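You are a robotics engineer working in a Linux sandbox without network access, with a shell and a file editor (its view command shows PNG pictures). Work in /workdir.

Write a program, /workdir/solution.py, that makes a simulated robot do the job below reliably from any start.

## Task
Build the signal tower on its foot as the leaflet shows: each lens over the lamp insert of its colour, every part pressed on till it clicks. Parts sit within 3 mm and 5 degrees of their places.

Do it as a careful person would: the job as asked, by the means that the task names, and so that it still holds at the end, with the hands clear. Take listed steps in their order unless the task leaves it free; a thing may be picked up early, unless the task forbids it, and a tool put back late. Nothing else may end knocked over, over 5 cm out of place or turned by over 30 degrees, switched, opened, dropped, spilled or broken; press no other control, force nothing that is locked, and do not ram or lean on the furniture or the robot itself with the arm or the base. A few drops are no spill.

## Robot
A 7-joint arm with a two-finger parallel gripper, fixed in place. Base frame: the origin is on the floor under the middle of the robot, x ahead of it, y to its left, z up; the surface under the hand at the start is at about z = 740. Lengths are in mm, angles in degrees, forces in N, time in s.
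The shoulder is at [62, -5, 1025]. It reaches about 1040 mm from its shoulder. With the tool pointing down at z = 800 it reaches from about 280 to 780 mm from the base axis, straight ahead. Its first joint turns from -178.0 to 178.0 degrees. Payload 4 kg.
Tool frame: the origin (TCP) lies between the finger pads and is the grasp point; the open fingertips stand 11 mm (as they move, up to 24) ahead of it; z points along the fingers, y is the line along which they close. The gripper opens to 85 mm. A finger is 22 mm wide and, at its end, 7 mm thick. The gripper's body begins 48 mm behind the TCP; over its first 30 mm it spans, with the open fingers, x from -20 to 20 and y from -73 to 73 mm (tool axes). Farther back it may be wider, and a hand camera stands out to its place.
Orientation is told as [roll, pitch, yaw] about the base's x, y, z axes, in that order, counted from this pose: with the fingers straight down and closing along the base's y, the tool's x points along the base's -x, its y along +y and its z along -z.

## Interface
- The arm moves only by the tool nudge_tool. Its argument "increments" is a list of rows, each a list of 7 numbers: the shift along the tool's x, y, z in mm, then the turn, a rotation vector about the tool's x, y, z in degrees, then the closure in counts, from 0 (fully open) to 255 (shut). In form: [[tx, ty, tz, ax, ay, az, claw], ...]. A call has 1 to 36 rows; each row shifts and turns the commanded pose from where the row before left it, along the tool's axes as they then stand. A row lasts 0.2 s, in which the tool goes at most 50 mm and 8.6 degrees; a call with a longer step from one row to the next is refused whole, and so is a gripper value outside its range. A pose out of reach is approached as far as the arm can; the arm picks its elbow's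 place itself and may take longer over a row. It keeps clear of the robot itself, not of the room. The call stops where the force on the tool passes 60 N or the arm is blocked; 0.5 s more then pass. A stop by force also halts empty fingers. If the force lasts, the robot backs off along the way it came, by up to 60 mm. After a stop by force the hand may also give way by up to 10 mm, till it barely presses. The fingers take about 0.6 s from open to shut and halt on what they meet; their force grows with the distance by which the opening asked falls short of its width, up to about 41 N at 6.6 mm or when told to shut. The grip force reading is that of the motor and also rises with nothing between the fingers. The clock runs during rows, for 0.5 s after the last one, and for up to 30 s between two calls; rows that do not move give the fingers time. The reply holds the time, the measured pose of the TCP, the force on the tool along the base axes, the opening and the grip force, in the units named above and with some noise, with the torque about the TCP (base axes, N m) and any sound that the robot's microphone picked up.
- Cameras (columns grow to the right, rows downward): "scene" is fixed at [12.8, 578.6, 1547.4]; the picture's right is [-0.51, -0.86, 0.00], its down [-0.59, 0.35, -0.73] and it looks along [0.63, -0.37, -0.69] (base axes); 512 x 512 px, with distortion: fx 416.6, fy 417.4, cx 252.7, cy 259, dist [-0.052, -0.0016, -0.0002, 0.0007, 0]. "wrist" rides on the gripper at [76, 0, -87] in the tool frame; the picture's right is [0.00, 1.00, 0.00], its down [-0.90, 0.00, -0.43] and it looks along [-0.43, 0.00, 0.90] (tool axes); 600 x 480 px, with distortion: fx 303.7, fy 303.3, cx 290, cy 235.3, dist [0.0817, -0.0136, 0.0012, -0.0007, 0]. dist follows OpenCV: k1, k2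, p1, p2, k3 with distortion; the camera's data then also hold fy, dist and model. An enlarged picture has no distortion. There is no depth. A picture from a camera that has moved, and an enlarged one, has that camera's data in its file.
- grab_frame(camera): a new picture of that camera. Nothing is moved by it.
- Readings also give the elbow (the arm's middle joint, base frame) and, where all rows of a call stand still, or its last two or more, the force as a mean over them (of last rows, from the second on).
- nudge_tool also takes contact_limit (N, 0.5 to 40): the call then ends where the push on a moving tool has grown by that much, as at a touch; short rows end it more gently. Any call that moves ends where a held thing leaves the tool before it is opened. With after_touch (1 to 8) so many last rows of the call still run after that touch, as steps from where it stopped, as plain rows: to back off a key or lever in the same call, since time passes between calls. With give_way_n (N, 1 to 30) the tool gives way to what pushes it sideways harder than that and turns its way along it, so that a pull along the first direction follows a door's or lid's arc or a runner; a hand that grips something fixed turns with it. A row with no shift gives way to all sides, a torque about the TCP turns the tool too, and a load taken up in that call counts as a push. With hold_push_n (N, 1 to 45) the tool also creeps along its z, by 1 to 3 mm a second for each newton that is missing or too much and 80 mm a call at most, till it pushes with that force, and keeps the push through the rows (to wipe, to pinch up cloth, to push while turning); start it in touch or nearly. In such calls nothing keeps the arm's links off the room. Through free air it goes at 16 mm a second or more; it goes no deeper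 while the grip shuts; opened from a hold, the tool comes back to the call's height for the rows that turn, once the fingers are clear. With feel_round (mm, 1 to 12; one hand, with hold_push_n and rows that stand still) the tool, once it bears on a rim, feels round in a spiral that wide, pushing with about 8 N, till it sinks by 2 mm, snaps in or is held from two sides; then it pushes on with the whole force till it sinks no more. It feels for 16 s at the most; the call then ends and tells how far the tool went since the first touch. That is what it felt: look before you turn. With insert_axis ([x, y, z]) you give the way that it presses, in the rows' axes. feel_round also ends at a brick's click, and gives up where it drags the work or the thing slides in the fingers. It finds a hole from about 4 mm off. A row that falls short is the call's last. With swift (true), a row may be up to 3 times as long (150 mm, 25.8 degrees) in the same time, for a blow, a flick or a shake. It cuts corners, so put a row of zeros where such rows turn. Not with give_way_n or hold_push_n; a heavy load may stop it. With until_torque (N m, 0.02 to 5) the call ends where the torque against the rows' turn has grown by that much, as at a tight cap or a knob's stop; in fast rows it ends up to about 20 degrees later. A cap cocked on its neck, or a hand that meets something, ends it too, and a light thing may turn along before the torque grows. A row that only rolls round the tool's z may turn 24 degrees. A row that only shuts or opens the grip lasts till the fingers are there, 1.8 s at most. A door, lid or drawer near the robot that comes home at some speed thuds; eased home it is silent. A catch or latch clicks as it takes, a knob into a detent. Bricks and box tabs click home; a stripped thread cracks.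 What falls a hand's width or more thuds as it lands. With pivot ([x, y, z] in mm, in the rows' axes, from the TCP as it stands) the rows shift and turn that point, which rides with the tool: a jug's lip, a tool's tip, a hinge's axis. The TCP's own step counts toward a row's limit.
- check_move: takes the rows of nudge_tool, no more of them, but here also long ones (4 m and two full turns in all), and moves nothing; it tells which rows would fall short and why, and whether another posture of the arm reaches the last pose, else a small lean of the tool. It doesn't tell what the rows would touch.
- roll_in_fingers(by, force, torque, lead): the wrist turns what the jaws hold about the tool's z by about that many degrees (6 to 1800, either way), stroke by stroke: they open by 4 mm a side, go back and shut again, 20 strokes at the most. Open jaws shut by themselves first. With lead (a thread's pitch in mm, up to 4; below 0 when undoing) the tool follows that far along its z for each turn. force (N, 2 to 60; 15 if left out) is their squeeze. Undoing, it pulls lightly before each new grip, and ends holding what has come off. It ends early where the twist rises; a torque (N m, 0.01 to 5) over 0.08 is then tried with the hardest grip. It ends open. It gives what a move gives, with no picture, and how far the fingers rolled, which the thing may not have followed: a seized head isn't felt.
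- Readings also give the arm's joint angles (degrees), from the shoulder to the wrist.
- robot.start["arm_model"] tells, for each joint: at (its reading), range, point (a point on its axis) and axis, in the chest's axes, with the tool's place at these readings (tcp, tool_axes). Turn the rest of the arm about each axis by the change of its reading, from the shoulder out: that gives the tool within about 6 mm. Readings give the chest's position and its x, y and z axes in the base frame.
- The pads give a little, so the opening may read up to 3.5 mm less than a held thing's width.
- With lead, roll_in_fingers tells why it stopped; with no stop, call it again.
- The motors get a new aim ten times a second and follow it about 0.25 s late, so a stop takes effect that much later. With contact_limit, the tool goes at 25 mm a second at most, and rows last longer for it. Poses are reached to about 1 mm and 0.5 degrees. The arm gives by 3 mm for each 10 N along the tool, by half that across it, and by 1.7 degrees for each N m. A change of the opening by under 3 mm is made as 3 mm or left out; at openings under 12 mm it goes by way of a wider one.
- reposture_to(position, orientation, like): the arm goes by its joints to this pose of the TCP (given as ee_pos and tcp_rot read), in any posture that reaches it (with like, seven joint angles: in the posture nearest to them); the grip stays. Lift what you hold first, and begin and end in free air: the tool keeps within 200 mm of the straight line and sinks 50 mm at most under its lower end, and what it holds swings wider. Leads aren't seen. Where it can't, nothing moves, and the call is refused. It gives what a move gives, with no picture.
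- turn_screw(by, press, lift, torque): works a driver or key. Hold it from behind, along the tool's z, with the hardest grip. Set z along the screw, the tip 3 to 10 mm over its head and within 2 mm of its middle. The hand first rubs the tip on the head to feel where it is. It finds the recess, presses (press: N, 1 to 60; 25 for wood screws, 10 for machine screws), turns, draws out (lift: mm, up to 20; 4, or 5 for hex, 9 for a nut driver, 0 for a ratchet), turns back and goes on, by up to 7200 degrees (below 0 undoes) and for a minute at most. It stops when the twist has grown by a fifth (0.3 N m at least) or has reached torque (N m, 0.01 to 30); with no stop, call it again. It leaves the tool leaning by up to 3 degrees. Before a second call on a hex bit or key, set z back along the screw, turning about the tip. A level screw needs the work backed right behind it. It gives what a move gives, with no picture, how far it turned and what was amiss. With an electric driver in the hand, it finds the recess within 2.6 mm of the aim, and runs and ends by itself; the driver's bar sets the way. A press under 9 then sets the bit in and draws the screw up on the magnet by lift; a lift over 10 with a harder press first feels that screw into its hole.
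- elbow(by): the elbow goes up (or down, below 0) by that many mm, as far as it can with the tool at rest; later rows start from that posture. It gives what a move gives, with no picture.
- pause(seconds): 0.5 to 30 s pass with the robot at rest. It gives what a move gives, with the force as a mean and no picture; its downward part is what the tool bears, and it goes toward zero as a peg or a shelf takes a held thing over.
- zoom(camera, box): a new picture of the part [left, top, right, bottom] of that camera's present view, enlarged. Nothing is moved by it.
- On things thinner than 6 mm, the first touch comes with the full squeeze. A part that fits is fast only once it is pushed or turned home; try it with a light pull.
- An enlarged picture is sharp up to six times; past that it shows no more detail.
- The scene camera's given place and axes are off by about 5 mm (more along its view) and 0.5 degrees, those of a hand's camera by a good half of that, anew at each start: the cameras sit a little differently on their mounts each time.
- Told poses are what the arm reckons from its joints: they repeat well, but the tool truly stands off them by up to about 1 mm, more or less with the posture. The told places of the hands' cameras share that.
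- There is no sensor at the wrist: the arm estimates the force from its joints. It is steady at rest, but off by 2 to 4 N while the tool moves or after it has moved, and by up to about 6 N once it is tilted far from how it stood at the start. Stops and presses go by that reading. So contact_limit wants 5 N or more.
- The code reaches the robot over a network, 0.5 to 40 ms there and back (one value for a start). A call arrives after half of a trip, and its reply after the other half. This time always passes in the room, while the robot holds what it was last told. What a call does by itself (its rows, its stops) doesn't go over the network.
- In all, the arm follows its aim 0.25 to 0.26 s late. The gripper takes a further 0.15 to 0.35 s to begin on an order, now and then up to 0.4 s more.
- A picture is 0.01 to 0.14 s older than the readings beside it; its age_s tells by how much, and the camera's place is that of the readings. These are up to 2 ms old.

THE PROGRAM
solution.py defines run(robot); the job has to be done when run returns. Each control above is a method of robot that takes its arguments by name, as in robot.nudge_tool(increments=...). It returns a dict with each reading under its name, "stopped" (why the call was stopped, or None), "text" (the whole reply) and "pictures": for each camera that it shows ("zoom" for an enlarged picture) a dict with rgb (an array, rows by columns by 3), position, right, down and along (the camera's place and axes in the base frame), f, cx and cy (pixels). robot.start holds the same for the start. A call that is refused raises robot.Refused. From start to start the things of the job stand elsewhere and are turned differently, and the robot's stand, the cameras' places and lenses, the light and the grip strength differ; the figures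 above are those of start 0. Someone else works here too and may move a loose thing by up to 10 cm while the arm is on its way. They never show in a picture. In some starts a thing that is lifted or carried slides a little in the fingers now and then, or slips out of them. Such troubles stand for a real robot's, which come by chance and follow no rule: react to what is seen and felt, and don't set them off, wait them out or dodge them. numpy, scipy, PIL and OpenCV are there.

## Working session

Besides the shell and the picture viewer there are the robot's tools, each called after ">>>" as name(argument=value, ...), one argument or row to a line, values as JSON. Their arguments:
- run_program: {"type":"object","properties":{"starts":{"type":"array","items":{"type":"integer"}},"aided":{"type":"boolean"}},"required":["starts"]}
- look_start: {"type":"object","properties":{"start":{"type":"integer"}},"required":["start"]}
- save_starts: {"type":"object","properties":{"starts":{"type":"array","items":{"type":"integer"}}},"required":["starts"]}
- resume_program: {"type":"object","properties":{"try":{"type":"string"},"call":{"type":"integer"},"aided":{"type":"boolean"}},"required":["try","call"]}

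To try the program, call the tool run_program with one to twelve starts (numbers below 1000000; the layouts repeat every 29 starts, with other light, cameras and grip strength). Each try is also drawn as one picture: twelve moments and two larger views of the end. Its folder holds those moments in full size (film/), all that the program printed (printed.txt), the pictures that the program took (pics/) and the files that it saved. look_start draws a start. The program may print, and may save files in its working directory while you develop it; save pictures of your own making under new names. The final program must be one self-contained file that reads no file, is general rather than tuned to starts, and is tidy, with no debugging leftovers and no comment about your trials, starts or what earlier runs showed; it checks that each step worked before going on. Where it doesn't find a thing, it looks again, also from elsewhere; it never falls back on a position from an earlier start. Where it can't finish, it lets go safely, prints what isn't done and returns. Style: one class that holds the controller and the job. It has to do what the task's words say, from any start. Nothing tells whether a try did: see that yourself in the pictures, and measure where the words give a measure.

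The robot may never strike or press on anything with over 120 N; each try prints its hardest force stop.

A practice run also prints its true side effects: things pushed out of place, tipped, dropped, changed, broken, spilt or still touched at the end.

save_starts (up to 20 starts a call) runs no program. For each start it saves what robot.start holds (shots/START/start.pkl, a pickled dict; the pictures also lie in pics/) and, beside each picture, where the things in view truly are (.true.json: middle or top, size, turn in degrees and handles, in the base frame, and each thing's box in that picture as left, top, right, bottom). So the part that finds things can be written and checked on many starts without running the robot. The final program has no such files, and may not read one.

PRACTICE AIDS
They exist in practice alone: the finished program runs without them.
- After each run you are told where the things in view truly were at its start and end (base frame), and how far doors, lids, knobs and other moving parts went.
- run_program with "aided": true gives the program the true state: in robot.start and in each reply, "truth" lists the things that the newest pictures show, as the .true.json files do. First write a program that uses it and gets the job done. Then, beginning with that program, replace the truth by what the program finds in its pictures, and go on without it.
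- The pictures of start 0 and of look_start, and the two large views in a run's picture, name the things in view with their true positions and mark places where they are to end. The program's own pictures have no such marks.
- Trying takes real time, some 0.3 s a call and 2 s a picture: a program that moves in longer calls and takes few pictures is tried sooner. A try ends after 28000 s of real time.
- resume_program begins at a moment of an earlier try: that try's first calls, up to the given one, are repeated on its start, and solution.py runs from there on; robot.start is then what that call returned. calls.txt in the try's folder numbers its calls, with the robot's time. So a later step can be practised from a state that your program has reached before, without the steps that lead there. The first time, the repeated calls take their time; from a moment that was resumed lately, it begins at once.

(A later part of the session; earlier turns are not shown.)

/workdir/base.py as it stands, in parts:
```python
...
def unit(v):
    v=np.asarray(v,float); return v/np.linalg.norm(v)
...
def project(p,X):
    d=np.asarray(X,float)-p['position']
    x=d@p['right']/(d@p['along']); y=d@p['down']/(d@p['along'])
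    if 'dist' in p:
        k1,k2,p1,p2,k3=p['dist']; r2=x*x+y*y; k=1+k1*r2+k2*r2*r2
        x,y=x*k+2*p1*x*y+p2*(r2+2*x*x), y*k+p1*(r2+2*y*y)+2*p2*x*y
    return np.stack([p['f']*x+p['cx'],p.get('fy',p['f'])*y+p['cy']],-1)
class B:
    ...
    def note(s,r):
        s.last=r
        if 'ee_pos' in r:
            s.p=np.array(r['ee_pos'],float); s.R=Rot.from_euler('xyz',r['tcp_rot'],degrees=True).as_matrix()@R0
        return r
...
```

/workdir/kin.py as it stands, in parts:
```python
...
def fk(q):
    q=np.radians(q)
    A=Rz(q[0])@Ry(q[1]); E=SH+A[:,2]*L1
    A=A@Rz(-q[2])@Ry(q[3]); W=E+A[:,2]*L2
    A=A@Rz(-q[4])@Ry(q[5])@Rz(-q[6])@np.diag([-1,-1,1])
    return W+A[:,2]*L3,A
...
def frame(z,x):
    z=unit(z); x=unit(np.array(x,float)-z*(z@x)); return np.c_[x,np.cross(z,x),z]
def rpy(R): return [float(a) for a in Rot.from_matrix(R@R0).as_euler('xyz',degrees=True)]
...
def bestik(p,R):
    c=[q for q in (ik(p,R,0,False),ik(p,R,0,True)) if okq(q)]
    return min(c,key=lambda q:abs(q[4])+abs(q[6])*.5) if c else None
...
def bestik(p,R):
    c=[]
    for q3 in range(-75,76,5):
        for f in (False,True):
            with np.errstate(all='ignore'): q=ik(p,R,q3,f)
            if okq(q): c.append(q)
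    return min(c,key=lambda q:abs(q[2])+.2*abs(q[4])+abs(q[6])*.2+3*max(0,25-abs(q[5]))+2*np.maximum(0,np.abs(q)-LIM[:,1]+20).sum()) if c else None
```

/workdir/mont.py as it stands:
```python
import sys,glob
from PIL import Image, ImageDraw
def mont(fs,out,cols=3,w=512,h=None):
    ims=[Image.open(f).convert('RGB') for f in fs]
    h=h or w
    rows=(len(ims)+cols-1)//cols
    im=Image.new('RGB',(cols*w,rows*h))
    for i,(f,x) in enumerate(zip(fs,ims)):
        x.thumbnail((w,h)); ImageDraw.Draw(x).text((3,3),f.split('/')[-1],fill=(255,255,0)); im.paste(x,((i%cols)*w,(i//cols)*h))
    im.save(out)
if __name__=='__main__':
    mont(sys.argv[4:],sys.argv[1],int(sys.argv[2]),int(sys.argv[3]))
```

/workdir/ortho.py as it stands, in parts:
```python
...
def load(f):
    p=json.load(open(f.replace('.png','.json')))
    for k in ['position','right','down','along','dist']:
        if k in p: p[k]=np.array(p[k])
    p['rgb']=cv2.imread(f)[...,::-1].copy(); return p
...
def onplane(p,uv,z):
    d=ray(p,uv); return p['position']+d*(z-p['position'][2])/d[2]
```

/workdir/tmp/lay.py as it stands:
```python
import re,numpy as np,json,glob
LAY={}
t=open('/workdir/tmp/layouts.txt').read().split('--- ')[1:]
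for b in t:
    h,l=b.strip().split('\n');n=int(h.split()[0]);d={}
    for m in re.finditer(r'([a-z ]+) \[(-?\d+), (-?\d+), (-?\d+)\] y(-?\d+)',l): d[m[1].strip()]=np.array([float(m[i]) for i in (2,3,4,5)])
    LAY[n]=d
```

View /workdir/tmp/m1.png

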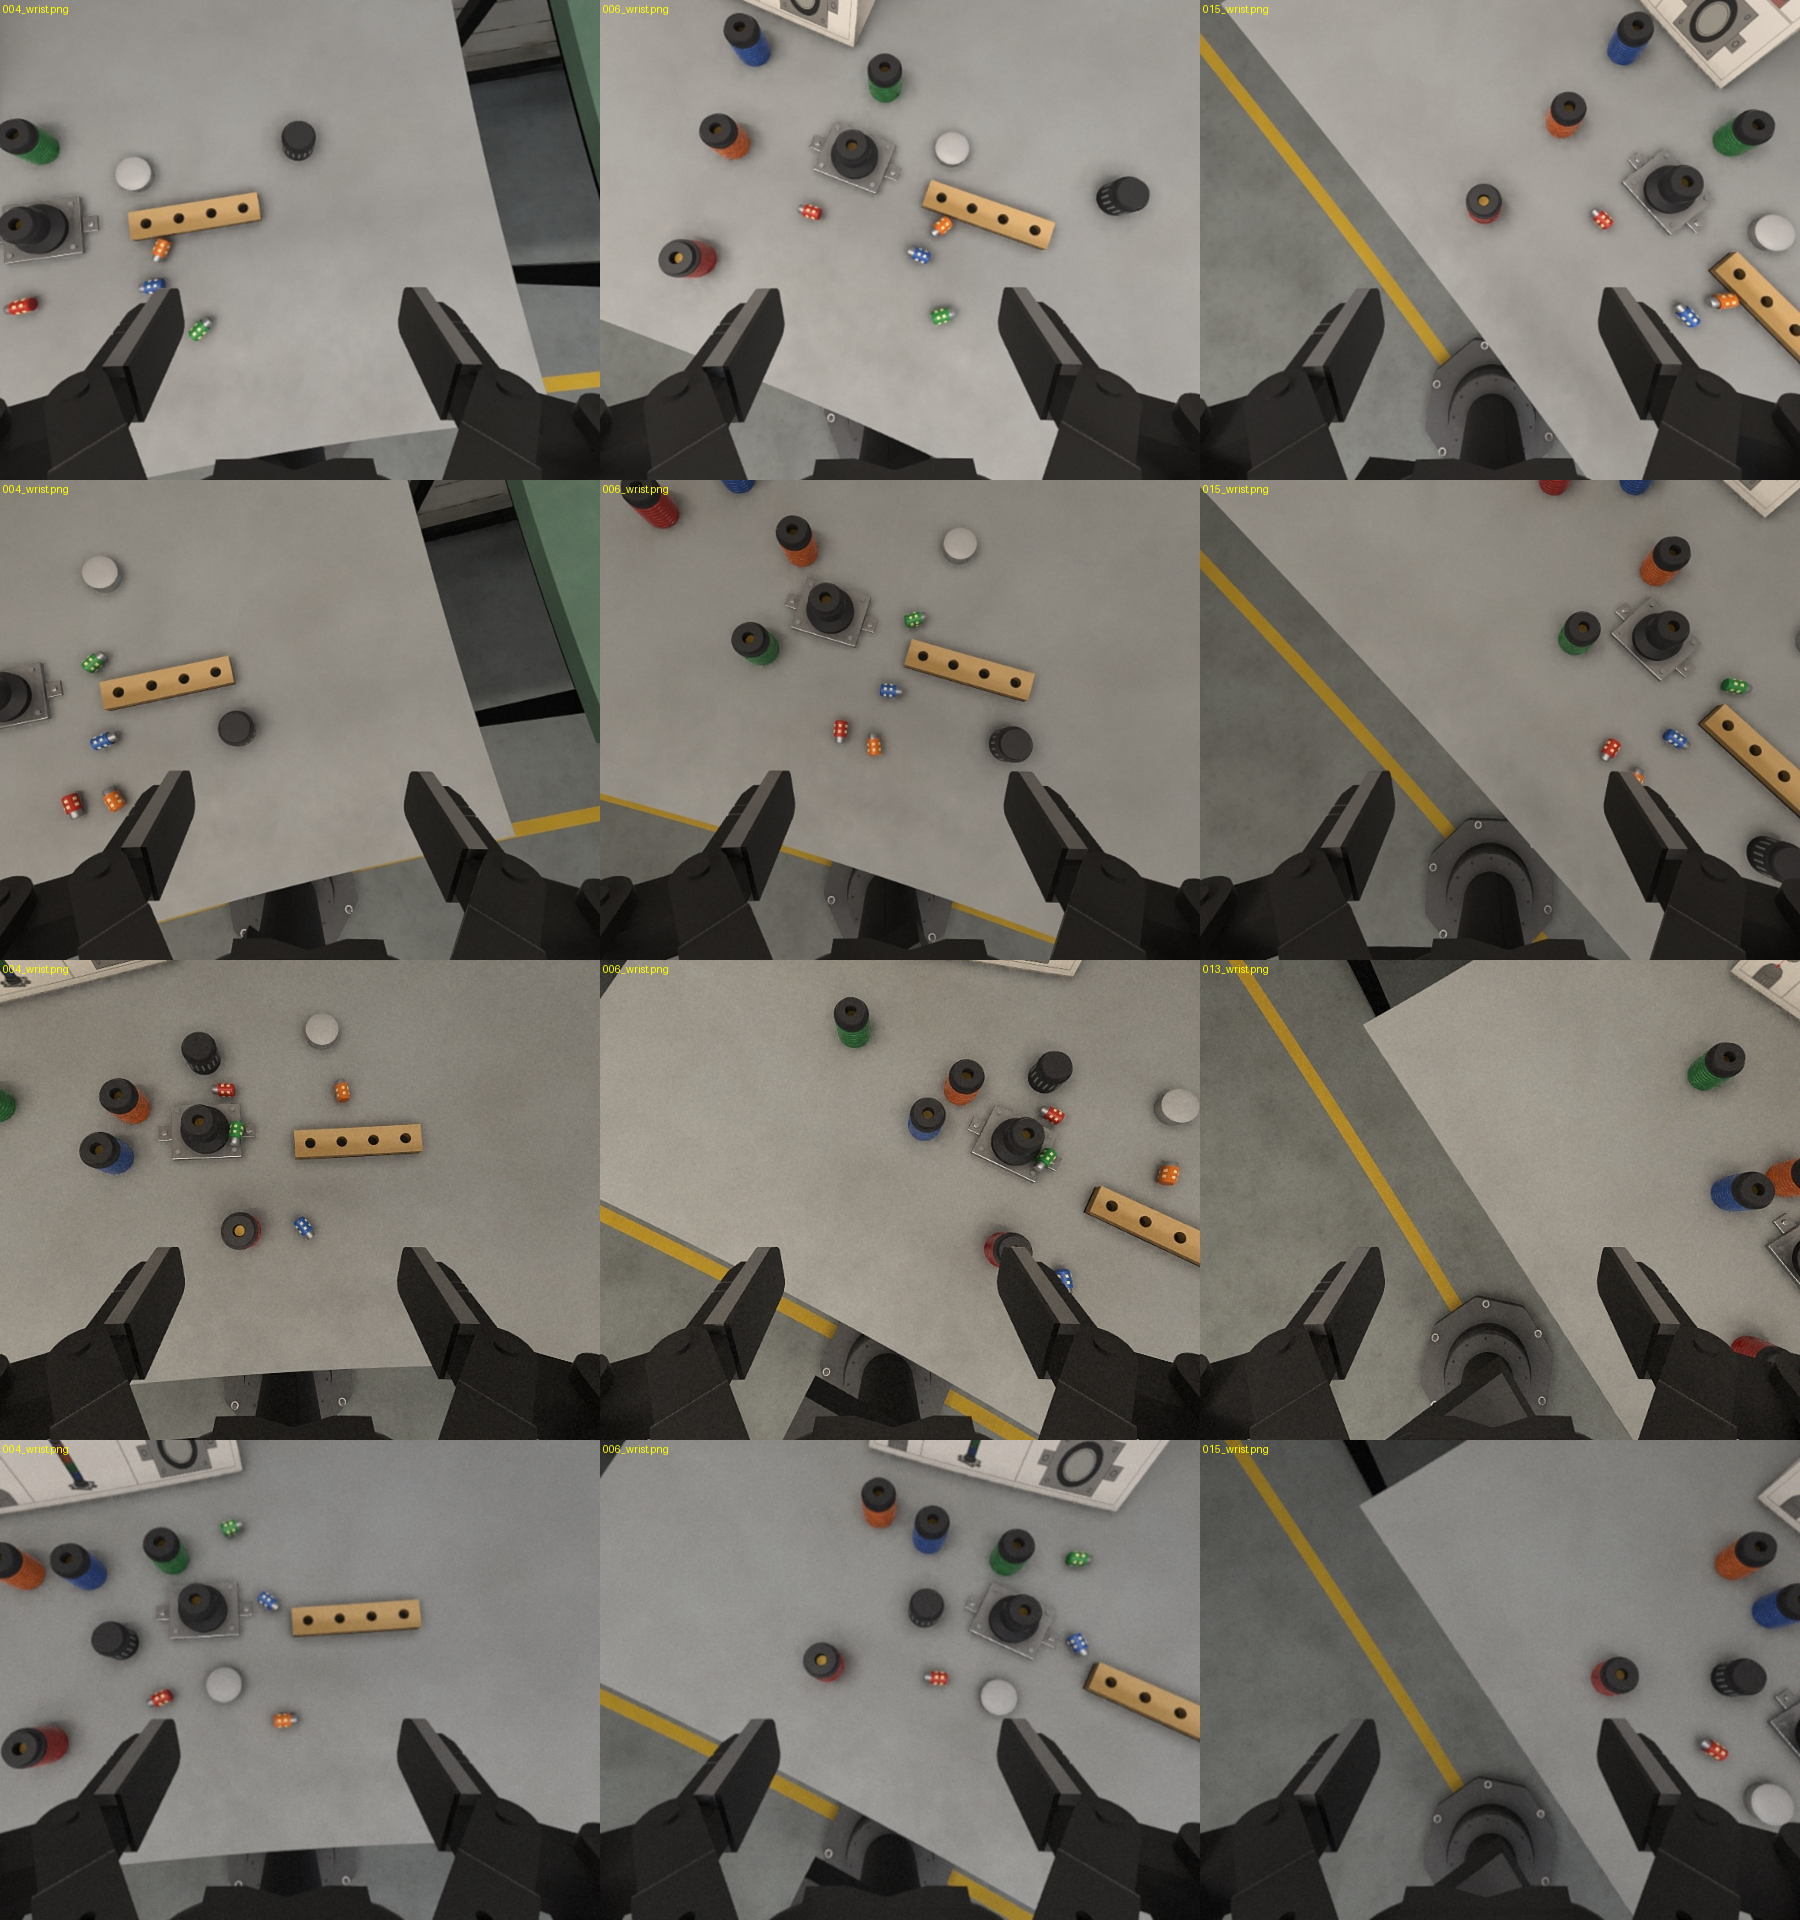

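```bash
cd /workdir; cat > t1.py <<'E'
Z=np.array([0,0,1.])
def tr(b,p,R,q,tag):
    t=time.time()
    try:
        r=b.note(b.r.reposture_to(position=[float(x) for x in p],orientation=rpy(R),like=[float(x) for x in q]))
        print(tag,'ok',np.round(q),np.round(np.array(r['joint angles'])-q,1),r['time_s'],round(time.time()-t,1));return True
    except b.r.Refused as e:
        print(tag,'refused',np.round(q),e,round(time.time()-t,1));return False
def run(robot):
    b=B(robot)
    s=robot.start['pictures']['scene']; d=np.array(s['along']); a=np.array(s['position'])+d*(740-s['position'][2])/d[2]
    A=np.arctan2(a[1],a[0])
    az=A+np.radians(-30); u=np.array([np.cos(az),np.sin(az),0])
    R=frame(u*np.sin(np.radians(33))-Z*np.cos(np.radians(33)),Z); p=u*450+Z*1110
    q=bestik(p,R);q0=np.array(robot.start['joint angles'])
    for k in range(2):
        if tr(b,p,R,q,'direct'): return
    for t in (.25,.5,.75,1):
        qq=q0+t*(q-q0); tr(b,*fk(qq),qq,f't{t}')
    tr(b,*fk(q0),q0,'back')
    for dq in ([0,0,0,0,0,0,10],[10,0,0,0,0,0,0],[0,10,0,0,0,0,0],[0,20,0,-20,0,0,0]):
        qq=q+dq
        if tr(b,*fk(qq),qq,f'var{dq}'): tr(b,*fk(q0),q0,'back')
E
cat base.py kin.py t1.py > solution.py
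```

```text
(no output)
```

>>> run_program(
  starts=[0,6],
)

```text
start 0: the program ran to its end; ended at 67 s after 15 calls; force stops 0; side effects: none; picture: runs/017_start0/film.png
truly, at the start (base frame, mm): blue lamp insert middle [573.0, 230.0, 750.0], turned -118.0 degrees; blue tower lens middle [495.0, 408.0, 765.0], turned 66.0 degrees; green lamp insert middle [730.0, -92.0, 750.0], turned -19.0 degrees; green tower lens middle [506.0, 239.0, 765.0], turned -67.0 degrees; orange lamp insert middle [686.0, 261.0, 758.0], turned -108.0 degrees; orange tower lens middle [679.0, 625.0, 765.0], turned -111.0 degrees; red lamp insert middle [517.0, 89.0, 750.0], turned 118.0 degrees; red tower lens middle [652.0, 510.0, 765.0], turned -79.0 degrees; black tower buzzer middle [699.0, 171.0, 758.0], turned 99.0 degrees; grey tower cap middle [792.0, 59.0, 749.0], turned -37.0 degrees; insert holder middle [610.0, 60.0, 748.0], turned -90.0 degrees
truly, at the end (base frame, mm): blue lamp insert middle [573.0, 230.0, 750.0], turned -118.0 degrees; blue tower lens middle [495.0, 408.0, 765.0], turned 66.0 degrees; green lamp insert middle [730.0, -92.0, 750.0], turned -19.0 degrees; green tower lens middle [506.0, 239.0, 765.0], turned -67.0 degrees; orange lamp insert middle [686.0, 261.0, 758.0], turned -108.0 degrees; orange tower lens middle [679.0, 625.0, 765.0], turned -111.0 degrees; red lamp insert middle [517.0, 89.0, 750.0], turned 118.0 degrees; red tower lens middle [652.0, 510.0, 765.0], turned -79.0 degrees; black tower buzzer middle [699.0, 171.0, 758.0], turned 99.0 degrees; grey tower cap middle [792.0, 59.0, 749.0], turned -37.0 degrees; insert holder middle [610.0, 60.0, 748.0], turned -90.0 degrees
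direct refused [-24. -11.   0. 114.  -4.  45.   7.] it found no way there; nothing moved 0.1
direct refused [-24. -11.   0. 114.  -4.  45.   7.] it found no way there; nothing moved 0.1
t0.25 ok [   9.   18.   35.   93.  -16.   67. -112.] [ 1.3 -1.1  1.5  1.1  0.2 -0.1  0.2] 2.8 1.5
t0.5 ok [ -2.   8.  23. 100. -12.  60. -72.] [ 0.6 -0.7  0.9  0.5  0.1  0.1  0.4] 5.5 1.4
t0.75 ok [-13.  -1.  12. 107.  -8.  52. -33.] [10.2 -0.6 10.   0.5  0.7  0.1 -0.7] 8.2 2.0
t1 refused [-24. -11.   0. 114.  -4.  45.   7.] it found no way there; nothing moved 0.1
back ok [  20.   28.   46.   86.  -20.   75. -151.] [ 0.3 -1.2  0.1  0.9  0.7  0.2  0.1] 14.9 4.5
var[0, 0, 0, 0, 0, 0, 10] refused [-24. -11.   0. 114.  -4.  45.  17.] it found no way there; nothing moved 0.7
var[10, 0, 0, 0, 0, 0, 0] ok [-14. -11.   0. 114.  -4.  45.   7.] [ 1.8 -0.   1.8 -0.1  0.3  0.1 -0.4] 23.6 4.3
back ok [  20.   28.   46.   86.  -20.   75. -151.] [ 0.2 -1.8 -0.6  1.4  1.4 -0.4 -0.8] 32.2 5.1
var[0, 10, 0, 0, 0, 0, 0] ok [-24.  -1.   0. 114.  -4.  45.   7.] [14.5 -0.4 14.5  0.3  0.4  0.3 -0.3] 40.9 5.1
back ok [  20.   28.   46.   86.  -20.   75. -151.] [ 0.6 -1.5  0.1  1.2  1.1 -0.1 -0.5] 49.5 5.1
var[0, 20, 0, -20, 0, 0, 0] ok [-24.   9.   0.  94.  -4.  45.   7.] [ 1.6  0.1  2.  -0.2 -0.3  0.4  0.2] 58.2 5.2
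back ok [  20.   28.   46.   86.  -20.   75. -151.] [-0.2 -1.8 -1.1  1.3  1.4 -0.4 -0.7] 66.8 4.9

start 6: the program ran to its end; ended at 59 s after 15 calls; force stops 0; side effects: none; picture: runs/017_start6/film.png
truly, at the start (base frame, mm): blue lamp insert middle [741.0, -120.0, 750.0], turned -106.0 degrees; blue tower lens middle [574.0, 360.0, 765.0], turned 82.0 degrees; green lamp insert middle [460.0, -242.0, 750.0], turned 74.0 degrees; green tower lens middle [698.0, -11.0, 765.0], turned 169.0 degrees; orange lamp insert middle [631.0, -310.0, 750.0], turned 99.0 degrees; orange tower lens middle [451.0, 220.0, 765.0], turned 152.0 degrees; red lamp insert middle [497.0, 5.0, 750.0], turned -150.0 degrees; red tower lens middle [567.0, 195.0, 765.0], turned -29.0 degrees; black tower buzzer middle [692.0, 203.0, 758.0], turned 110.0 degrees; grey tower cap middle [862.0, -222.0, 749.0], turned 73.0 degrees
truly, at the end (base frame, mm): blue lamp insert middle [741.0, -120.0, 750.0], turned -106.0 degrees; blue tower lens middle [574.0, 360.0, 765.0], turned 82.0 degrees; green lamp insert middle [460.0, -242.0, 750.0], turned 74.0 degrees; green tower lens middle [698.0, -11.0, 765.0], turned 169.0 degrees; orange lamp insert middle [631.0, -310.0, 750.0], turned 99.0 degrees; orange tower lens middle [451.0, 220.0, 765.0], turned 152.0 degrees; red lamp insert middle [497.0, 5.0, 750.0], turned -150.0 degrees; red tower lens middle [567.0, 195.0, 765.0], turned -29.0 degrees; black tower buzzer middle [692.0, 203.0, 758.0], turned 110.0 degrees; grey tower cap middle [862.0, -222.0, 749.0], turned 73.0 degrees
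direct refused [-28. -11.   0. 114.  -4.  45.   8.] it found no way there; nothing moved 0.1
direct refused [-28. -11.   0. 114.  -4.  45.   8.] it found no way there; nothing moved 0.1
t0.25 ok [-15.  17. -35.  88.  13.  73. 111.] [-0.1  1.1 -0.3 -1.   0.7  0.2 -0.1] 2.5 1.5
t0.5 ok [-19.   8. -23.  96.   7.  64.  77.] [-0.9  0.8 -1.2 -0.7  0.6  0.1 -0.1] 4.9 1.2
t0.75 ok [-24.  -2. -12. 105.   1.  54.  42.] [-3.5  0.4 -3.2 -0.5 -0.1  0.   0.3] 7.3 1.7
t1 refused [-28. -11.   0. 114.  -4.  45.   8.] it found no way there; nothing moved 0.7
back ok [-11.  26. -46.  79.  19.  82. 145.] [ 1.   1.2  0.7 -1.1  0.8 -0.1  0.1] 13.2 3.0
var[0, 0, 0, 0, 0, 0, 10] refused [-28. -11.   0. 114.  -4.  45.  18.] it found no way there; nothing moved 0.7
var[10, 0, 0, 0, 0, 0, 0] ok [-18. -11.   0. 114.  -4.  45.   8.] [-0.5  0.1 -0.1 -0.3 -0.4  0.6  0.8] 20.8 3.8
back ok [-11.  26. -46.  79.  19.  82. 145.] [ 1.   1.   1.2 -1.1  0.1 -0.2  0.5] 28.4 4.5
var[0, 10, 0, 0, 0, 0, 0] ok [-28.  -1.   0. 114.  -4.  45.   8.] [-2.7  0.  -2.3 -0.2 -0.3  0.2  0.4] 35.9 4.5
back ok [-11.  26. -46.  79.  19.  82. 145.] [ 1.3  1.   1.6 -1.2  0.2 -0.1  0.2] 43.5 4.3
var[0, 20, 0, -20, 0, 0, 0] ok [-28.   9.   0.  94.  -4.  45.   8.] [ 1.2  0.   1.7 -0.  -0.9  0.1  1.1] 51.0 4.3
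back ok [-11.  26. -46.  79.  19.  82. 145.] [ 0.7  1.1  0.6 -0.8  0.5 -0.4  0. ] 58.6 4.9
```

```bash
cd /workdir; python3 - <<'E'
from mont import mont
import glob
fs=[]
for n in (13,17,22,23,18): 
    fs+=sorted(glob.glob(f'runs/016_start{n}/pics/*zoom.png'))[:6]
mont(fs,'tmp/m1.png',6,330,270)
E
```

```text
(no output)
```

View /workdir/tmp/m1.png

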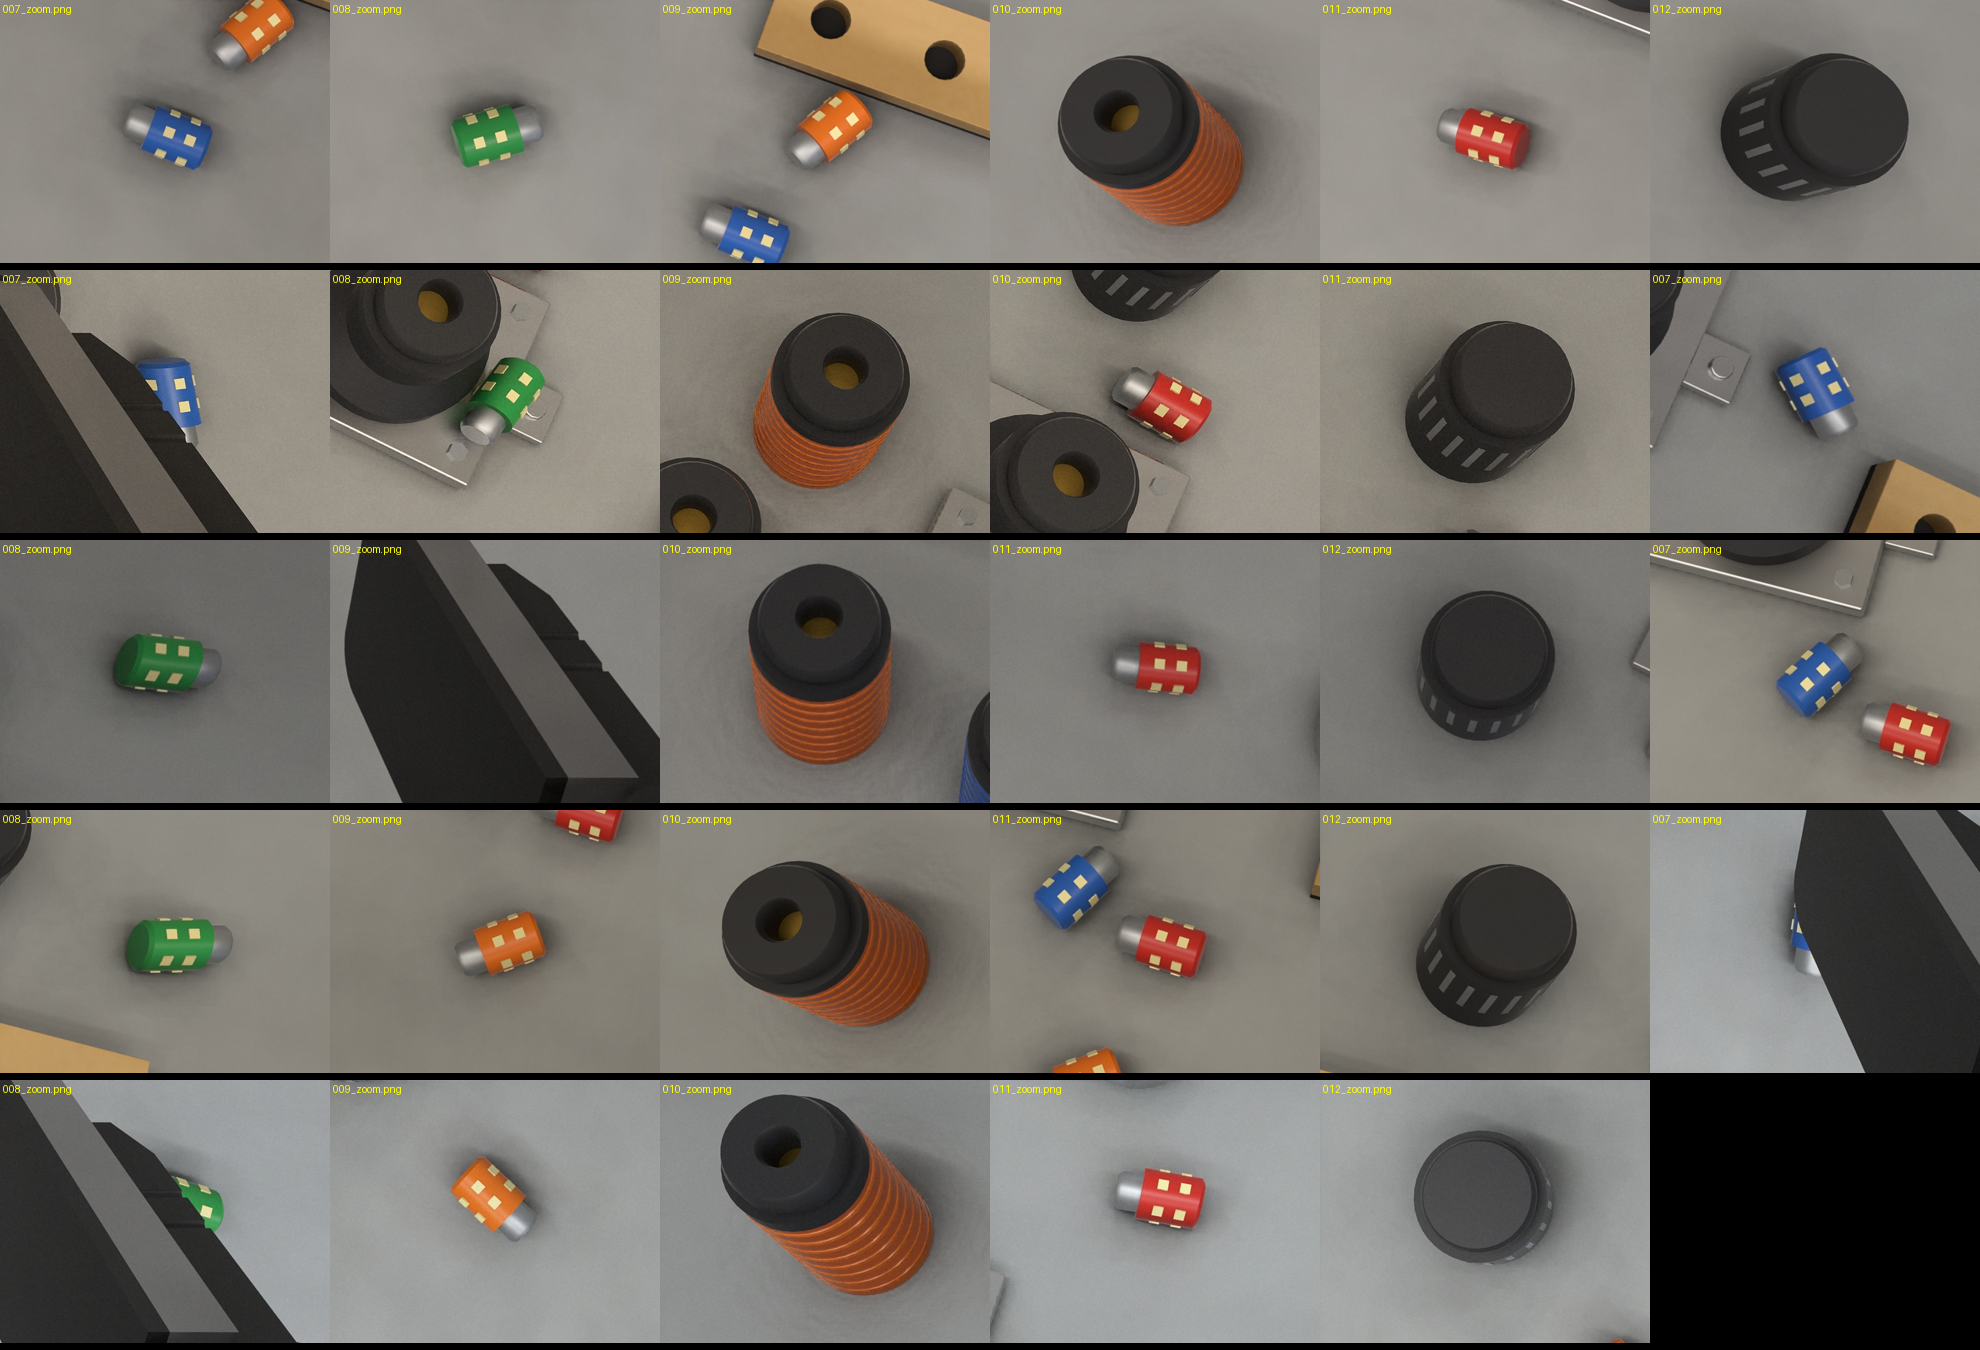

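```bash
cd /workdir; cat > tmp/hue.py <<'E'
exec(open('tmp/lay.py').read());exec(open('ortho.py').read())
import glob
np.set_printoptions(precision=2,suppress=True,linewidth=200)
out=[]
for n in (9,13,14,17,18,20,22,23,27):
    fs=sorted(glob.glob(f'runs/016_start{n}/pics/*wrist.png'))[-3:]
    p=load(fs[1]);white=np.median(p['rgb'][:260].reshape(-1,3),0)
    im=cv2.GaussianBlur(p['rgb'].astype(np.float32),(0,0),.7)/white
    V=im.max(2);a=(im[...,0]-(im[...,1]+im[...,2])/2)/(V+.1);b=(im[...,1]-im[...,2])*.866/(V+.1)
    s=np.hypot(a,b);h=np.degrees(np.arctan2(b,a))
    line=f'{n} {white} '
    for k,v in LAY[n].items():
        u,w=project(p,v[:3]+([0,0,8] if 'hold' in k or 'cap' in k else [0,0,0]))
        if not(10<u<590 and 10<w<280):continue
        r=8 if 'insert' in k.split()[-1] else 18
        if 'cap' in k: r=6
        sl=(slice(int(w-r),int(w+r)),slice(int(u-r),int(u+r)));m=s[sl]>.3
        if 'cap' in k or 'buzz' in k: line+=f'| {k[:3]} V{np.median(V[sl]):.2f} s{np.median(s[sl]):.2f} '
        elif m.sum()>3: line+=f'| {k[:3]}{k[-3:]} h{np.percentile(h[sl][m],[10,50,90]).round()} s{np.median(s[sl][m]):.2f} V{np.median(V[sl][m]):.2f}'
    print(line)
    g=cv2.GaussianBlur(im,(0,0),2);Vg=g.mean(2);w_=(g[...,0]-g[...,2])/Vg
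    out.append(np.hstack([np.clip((Vg-.7)*400,0,255),np.clip((w_+.05)*1500,0,255)]).astype(np.uint8)[:280])
cv2.imwrite('tmp/m1.png',cv2.resize(np.vstack([np.hstack(out[i:i+2]) for i in (0,2,4,6)]),None,fx=.75,fy=.75))
E
python3 tmp/hue.py
```

```text
9 [148. 149. 144.] | bla V0.38 s0.02 | bluens h[-135.   37.   41.] s0.34 V0.70| greert h[109. 118. 128.] s0.35 V0.95| greens h[ 38. 131. 133.] s0.35 V0.56| gre V1.16 s0.01 | redert h[ 2.  9. 15.] s0.53 V1.14| redens h[-0.  1.  3.] s0.50 V0.79
13 [162. 158. 152.] | bla V0.39 s0.02 | bluert h[-139. -139. -138.] s0.40 V1.04| bluens h[-137. -136. -135.] s0.45 V0.69| greens h[ 41. 130. 131.] s0.36 V0.62| gre V1.21 s0.01 | insder h[34. 35. 36.] s0.36 V1.22| oraert h[21. 25. 29.] s0.53 V1.35| oraens h[15. 17. 39.] s0.48 V0.83| redert h[ 3.  7. 13.] s0.51 V1.21| redens h[ 1.  2. 40.] s0.44 V0.71
14 [135. 130. 122.] | bla V0.42 s0.02 | bluert h[-140. -139. -138.] s0.43 V1.02| greert h[109. 122. 129.] s0.38 V0.93| greens h[ 38. 128. 130.] s0.35 V0.56| gre V1.19 s0.01 | oraert h[21. 25. 27.] s0.55 V1.35| oraens h[16. 17. 19.] s0.54 V0.88| redert h[ 3.  7. 14.] s0.55 V1.14| redens h[1. 2. 2.] s0.57 V0.78
17 [147. 141. 130.] | bla V0.34 s0.02 | bluens h[-136. -134.   41.] s0.37 V0.78| greert h[112. 123. 131.] s0.44 V0.71| greens h[ 42. 130. 132.] s0.38 V0.62| gre V1.12 s0.01 | insder h[34. 36. 37.] s0.37 V1.18| oraert h[22. 24. 29.] s0.58 V1.24| oraens h[15. 17. 39.] s0.49 V0.90| redert h[ 2.  6. 13.] s0.53 V1.10
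18 [145. 148. 148.] | bla V0.47 s0.02 | bluens h[-137. -136. -134.] s0.43 V0.76| greens h[ 42. 130. 132.] s0.36 V0.55| gre V1.20 s0.01 | insder h[34. 35. 36.] s0.35 V1.20| oraens h[15. 17. 18.] s0.57 V0.99| redert h[ 2.  8. 17.] s0.49 V1.26| redens h[1. 2. 3.] s0.58 V0.83
20 [159. 156. 147.] | bla V0.37 s0.02 | bluert h[-139. -138. -137.] s0.39 V1.11| bluens h[-137. -136. -134.] s0.46 V0.72| greert h[107. 119. 126.] s0.37 V0.92| greens h[ 38.  40. 130.] s0.43 V0.73| oraens h[15. 17. 37.] s0.48 V0.94| redert h[ 3.  9. 17.] s0.55 V1.16
22 [140. 138. 135.] | bla V0.39 s0.02 | bluert h[-139. -138. -137.] s0.39 V1.12| bluens h[-137. -136. -133.] s0.42 V0.76| greert h[107. 121. 131.] s0.39 V0.96| greens h[ 43. 131. 132.] s0.37 V0.59| gre V1.20 s0.01 | insder h[35. 36. 37.] s0.37 V1.21| oraens h[14. 17. 19.] s0.52 V0.92| redert h[ 2.  8. 16.] s0.49 V1.22| redens h[ 0.  2. 41.] s0.41 V0.77
23 [134. 131. 122.] | bla V0.36 s0.02 | bluert h[-140. -139. -138.] s0.44 V1.04| greert h[110. 126. 131.] s0.41 V0.89| greens h[128. 130. 131.] s0.40 V0.61| gre V1.21 s0.01 | oraert h[20. 24. 27.] s0.52 V1.37| oraens h[15. 17. 38.] s0.51 V0.89| redert h[ 3.  8. 15.] s0.50 V1.27| redens h[ 1.  1. 39.] s0.49 V0.75
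27 [151. 152. 145.] | bla V0.39 s0.01 | bluert h[-140. -140. -139.] s0.46 V1.09| bluens h[-137. -136. -134.] s0.45 V0.75| greert h[108. 121. 130.] s0.40 V0.95| greens h[ 40. 130. 132.] s0.35 V0.57| gre V1.20 s0.01 | insder h[34. 35. 36.] s0.35 V1.19| oraens h[15. 17. 18.] s0.57 V0.94| redert h[ 2.  6. 13.] s0.57 V1.15| redens h[1. 2. 2.] s0.54 V0.79
```

View /workdir/tmp/m1.png

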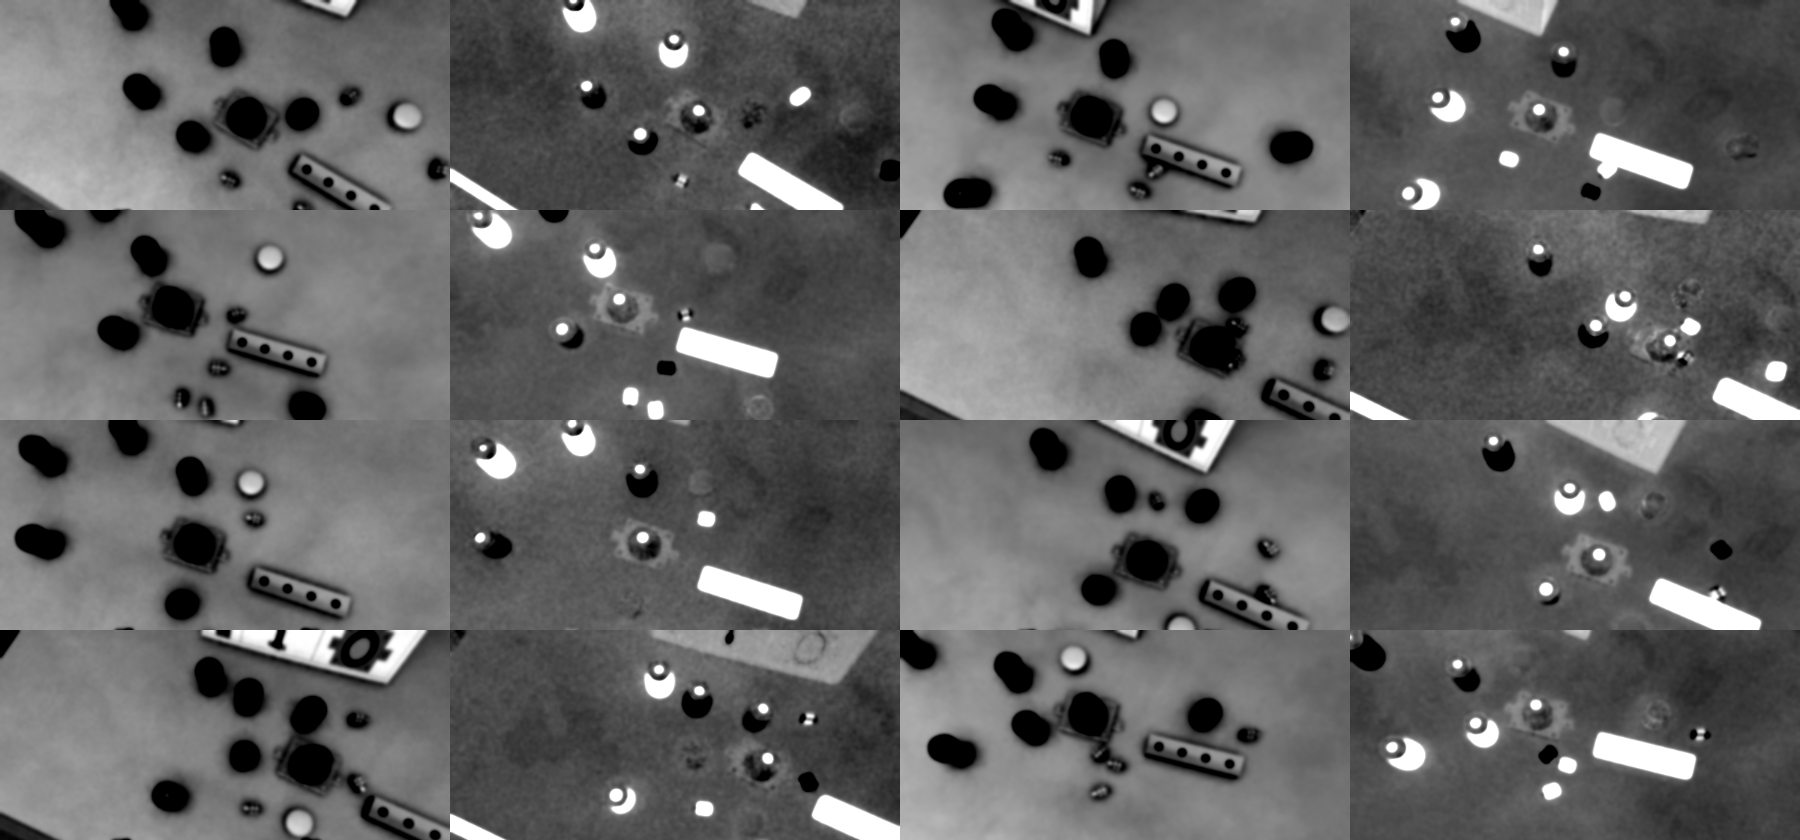

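```bash
cd /workdir; grep -h -E "snap|pop" runs/01*/printed.txt | cut -c1-220 | tail -5; grep -h -o -E "(the held|the tool|it touched|contact|stopped)[^0-9]*" runs/0*/printed.txt | sort | uniq -c | sort -rn | head; python3 - <<'E'
exec(open('ortho.py').read())
import pickle
st=pickle.load(open('shots/22/start.pkl','rb'));print(st.keys());print({k:(v if k!='rgb' else v.shape) for k,v in st['pictures']['wrist'].items()})
for n,pts in [(22,[(1346-1024,1205-1024),(1466-1024,1324-1024),(1407-1024,1112-1024)]),(12,[(174,127),(291,217),(212,11),(349,93)]),(16,[(179,663-512),(294,760-512),(224,544-512),(359,624-512)])]:
    p=load(f'shots/{n}/pics/000_scene.png')
    g=[onplane(p,u,740) for u in pts[:2]];t=[onplane(p,u,1006) for u in pts[2:]]
    e=unit(g[1]-g[0]);nn=np.cross([0,0,1],e)
    print(n,np.round(g),np.linalg.norm(g[1]-g[0]),[((x-g[0])@e,(x-g[0])@nn) for x in t],np.degrees(np.arctan2(nn[1],nn[0])))
E
```

```text
[0. 4. 0.] [ 0.1  0.9 -0.1] [0.6, 0.0, -180.0] [1.19, -2.13, -2.0] [-0.58, 0.01, 0.02] pop 
[ -3.6   0.  -12. ] [-0.3 -0.4 -0.2] [0.0, 0.5, -179.9] [1.87, 2.14, 18.44] [-0.27, 0.27, 0.0] snap 
[0. 0. 2.] [ 0.7 -0.5  2.8] [0.0, -0.4, 180.0] [1.33, 1.98, -4.53] [-0.19, -0.09, 0.09] pop 
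[1.  0.  3.5] [ 3.5 -0.9  6.8] [0.0, 0.3, -179.9] [0.39, -0.15, 2.26] [-0.15, -0.01, 0.05] pop 
[ -3.2   0.  -16. ] [ 0.1 -0.1 -3.2] [0.0, 1.2, -179.9] [-1.69, 3.06, 18.2] [-0.39, -0.36, 0.14] snap 
      7 the tool's z of: [
      4 stopped in row 
      2 the tool passed its limit at 
      2 stopped': None, 'text': 'would fall short: row 
      1 the tool changed by as much as was asked; the commanded pose now lies on the row's line, as far along as the tool got 
      1 the held thing left the tool; the commanded pose is now the measured one 
      1 stopped': None, 'text': 'every row is in reach', 'every row is in reach': '', 'pictures': {}}
      1 stopped', 'text', 'time_s', 'ee_pos', 'tcp_rot', 'force', 'moment', 'grip_width', 'grasp_force', 'joint angles', 'elbow', "joints allow a turn about the tool's z of", 'chest position', 'chest axes', 'pictures']) dict_keys([])
dict_keys(['stopped', 'text', 'time_s', 'ee_pos', 'tcp_rot', 'force', 'moment', 'grip_width', 'grasp_force', 'joint angles', 'elbow', 'chest position', 'chest axes', 'pictures', 'arm_model'])
{'position': array([ 357.5,  152. , 1126.3]), 'right': array([ 1.2e-03,  1.0e+00, -5.0e-04]), 'down': array([ 9.030e-01, -8.000e-04,  4.298e-01]), 'along': array([ 0.4298, -0.001 , -0.903 ]), 'f': 303.7, 'cx': 290.0, 'cy': 235.3, 'fy': 303.3, 'dist': array([ 0.0817, -0.0136,  0.0012, -0.0007,  0.    ]), 'model': 'radial', 'age_s': 0.033, 'rgb': (480, 600, 3)}
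22 [[855. 517. 740.]
 [889.  41. 740.]] 476.9348956532985 [(np.float64(72.97441280132301), np.float64(87.1529591395799))] 4.066232211192298
12 [[929. 509. 740.]
 [894.  86. 740.]] 424.830750392972 [(np.float64(11.846287452017636), np.float64(139.5036278469067)), (np.float64(429.756444550588), np.float64(138.12442892109223))] -4.828219247268836
16 [[894. 679. 740.]
 [801. 268. 740.]] 421.57115229754453 [(np.float64(24.422110272008485), np.float64(127.06205822350054)), (np.float64(429.3643232996048), np.float64(128.44299271141844))] -12.805681484699598
```

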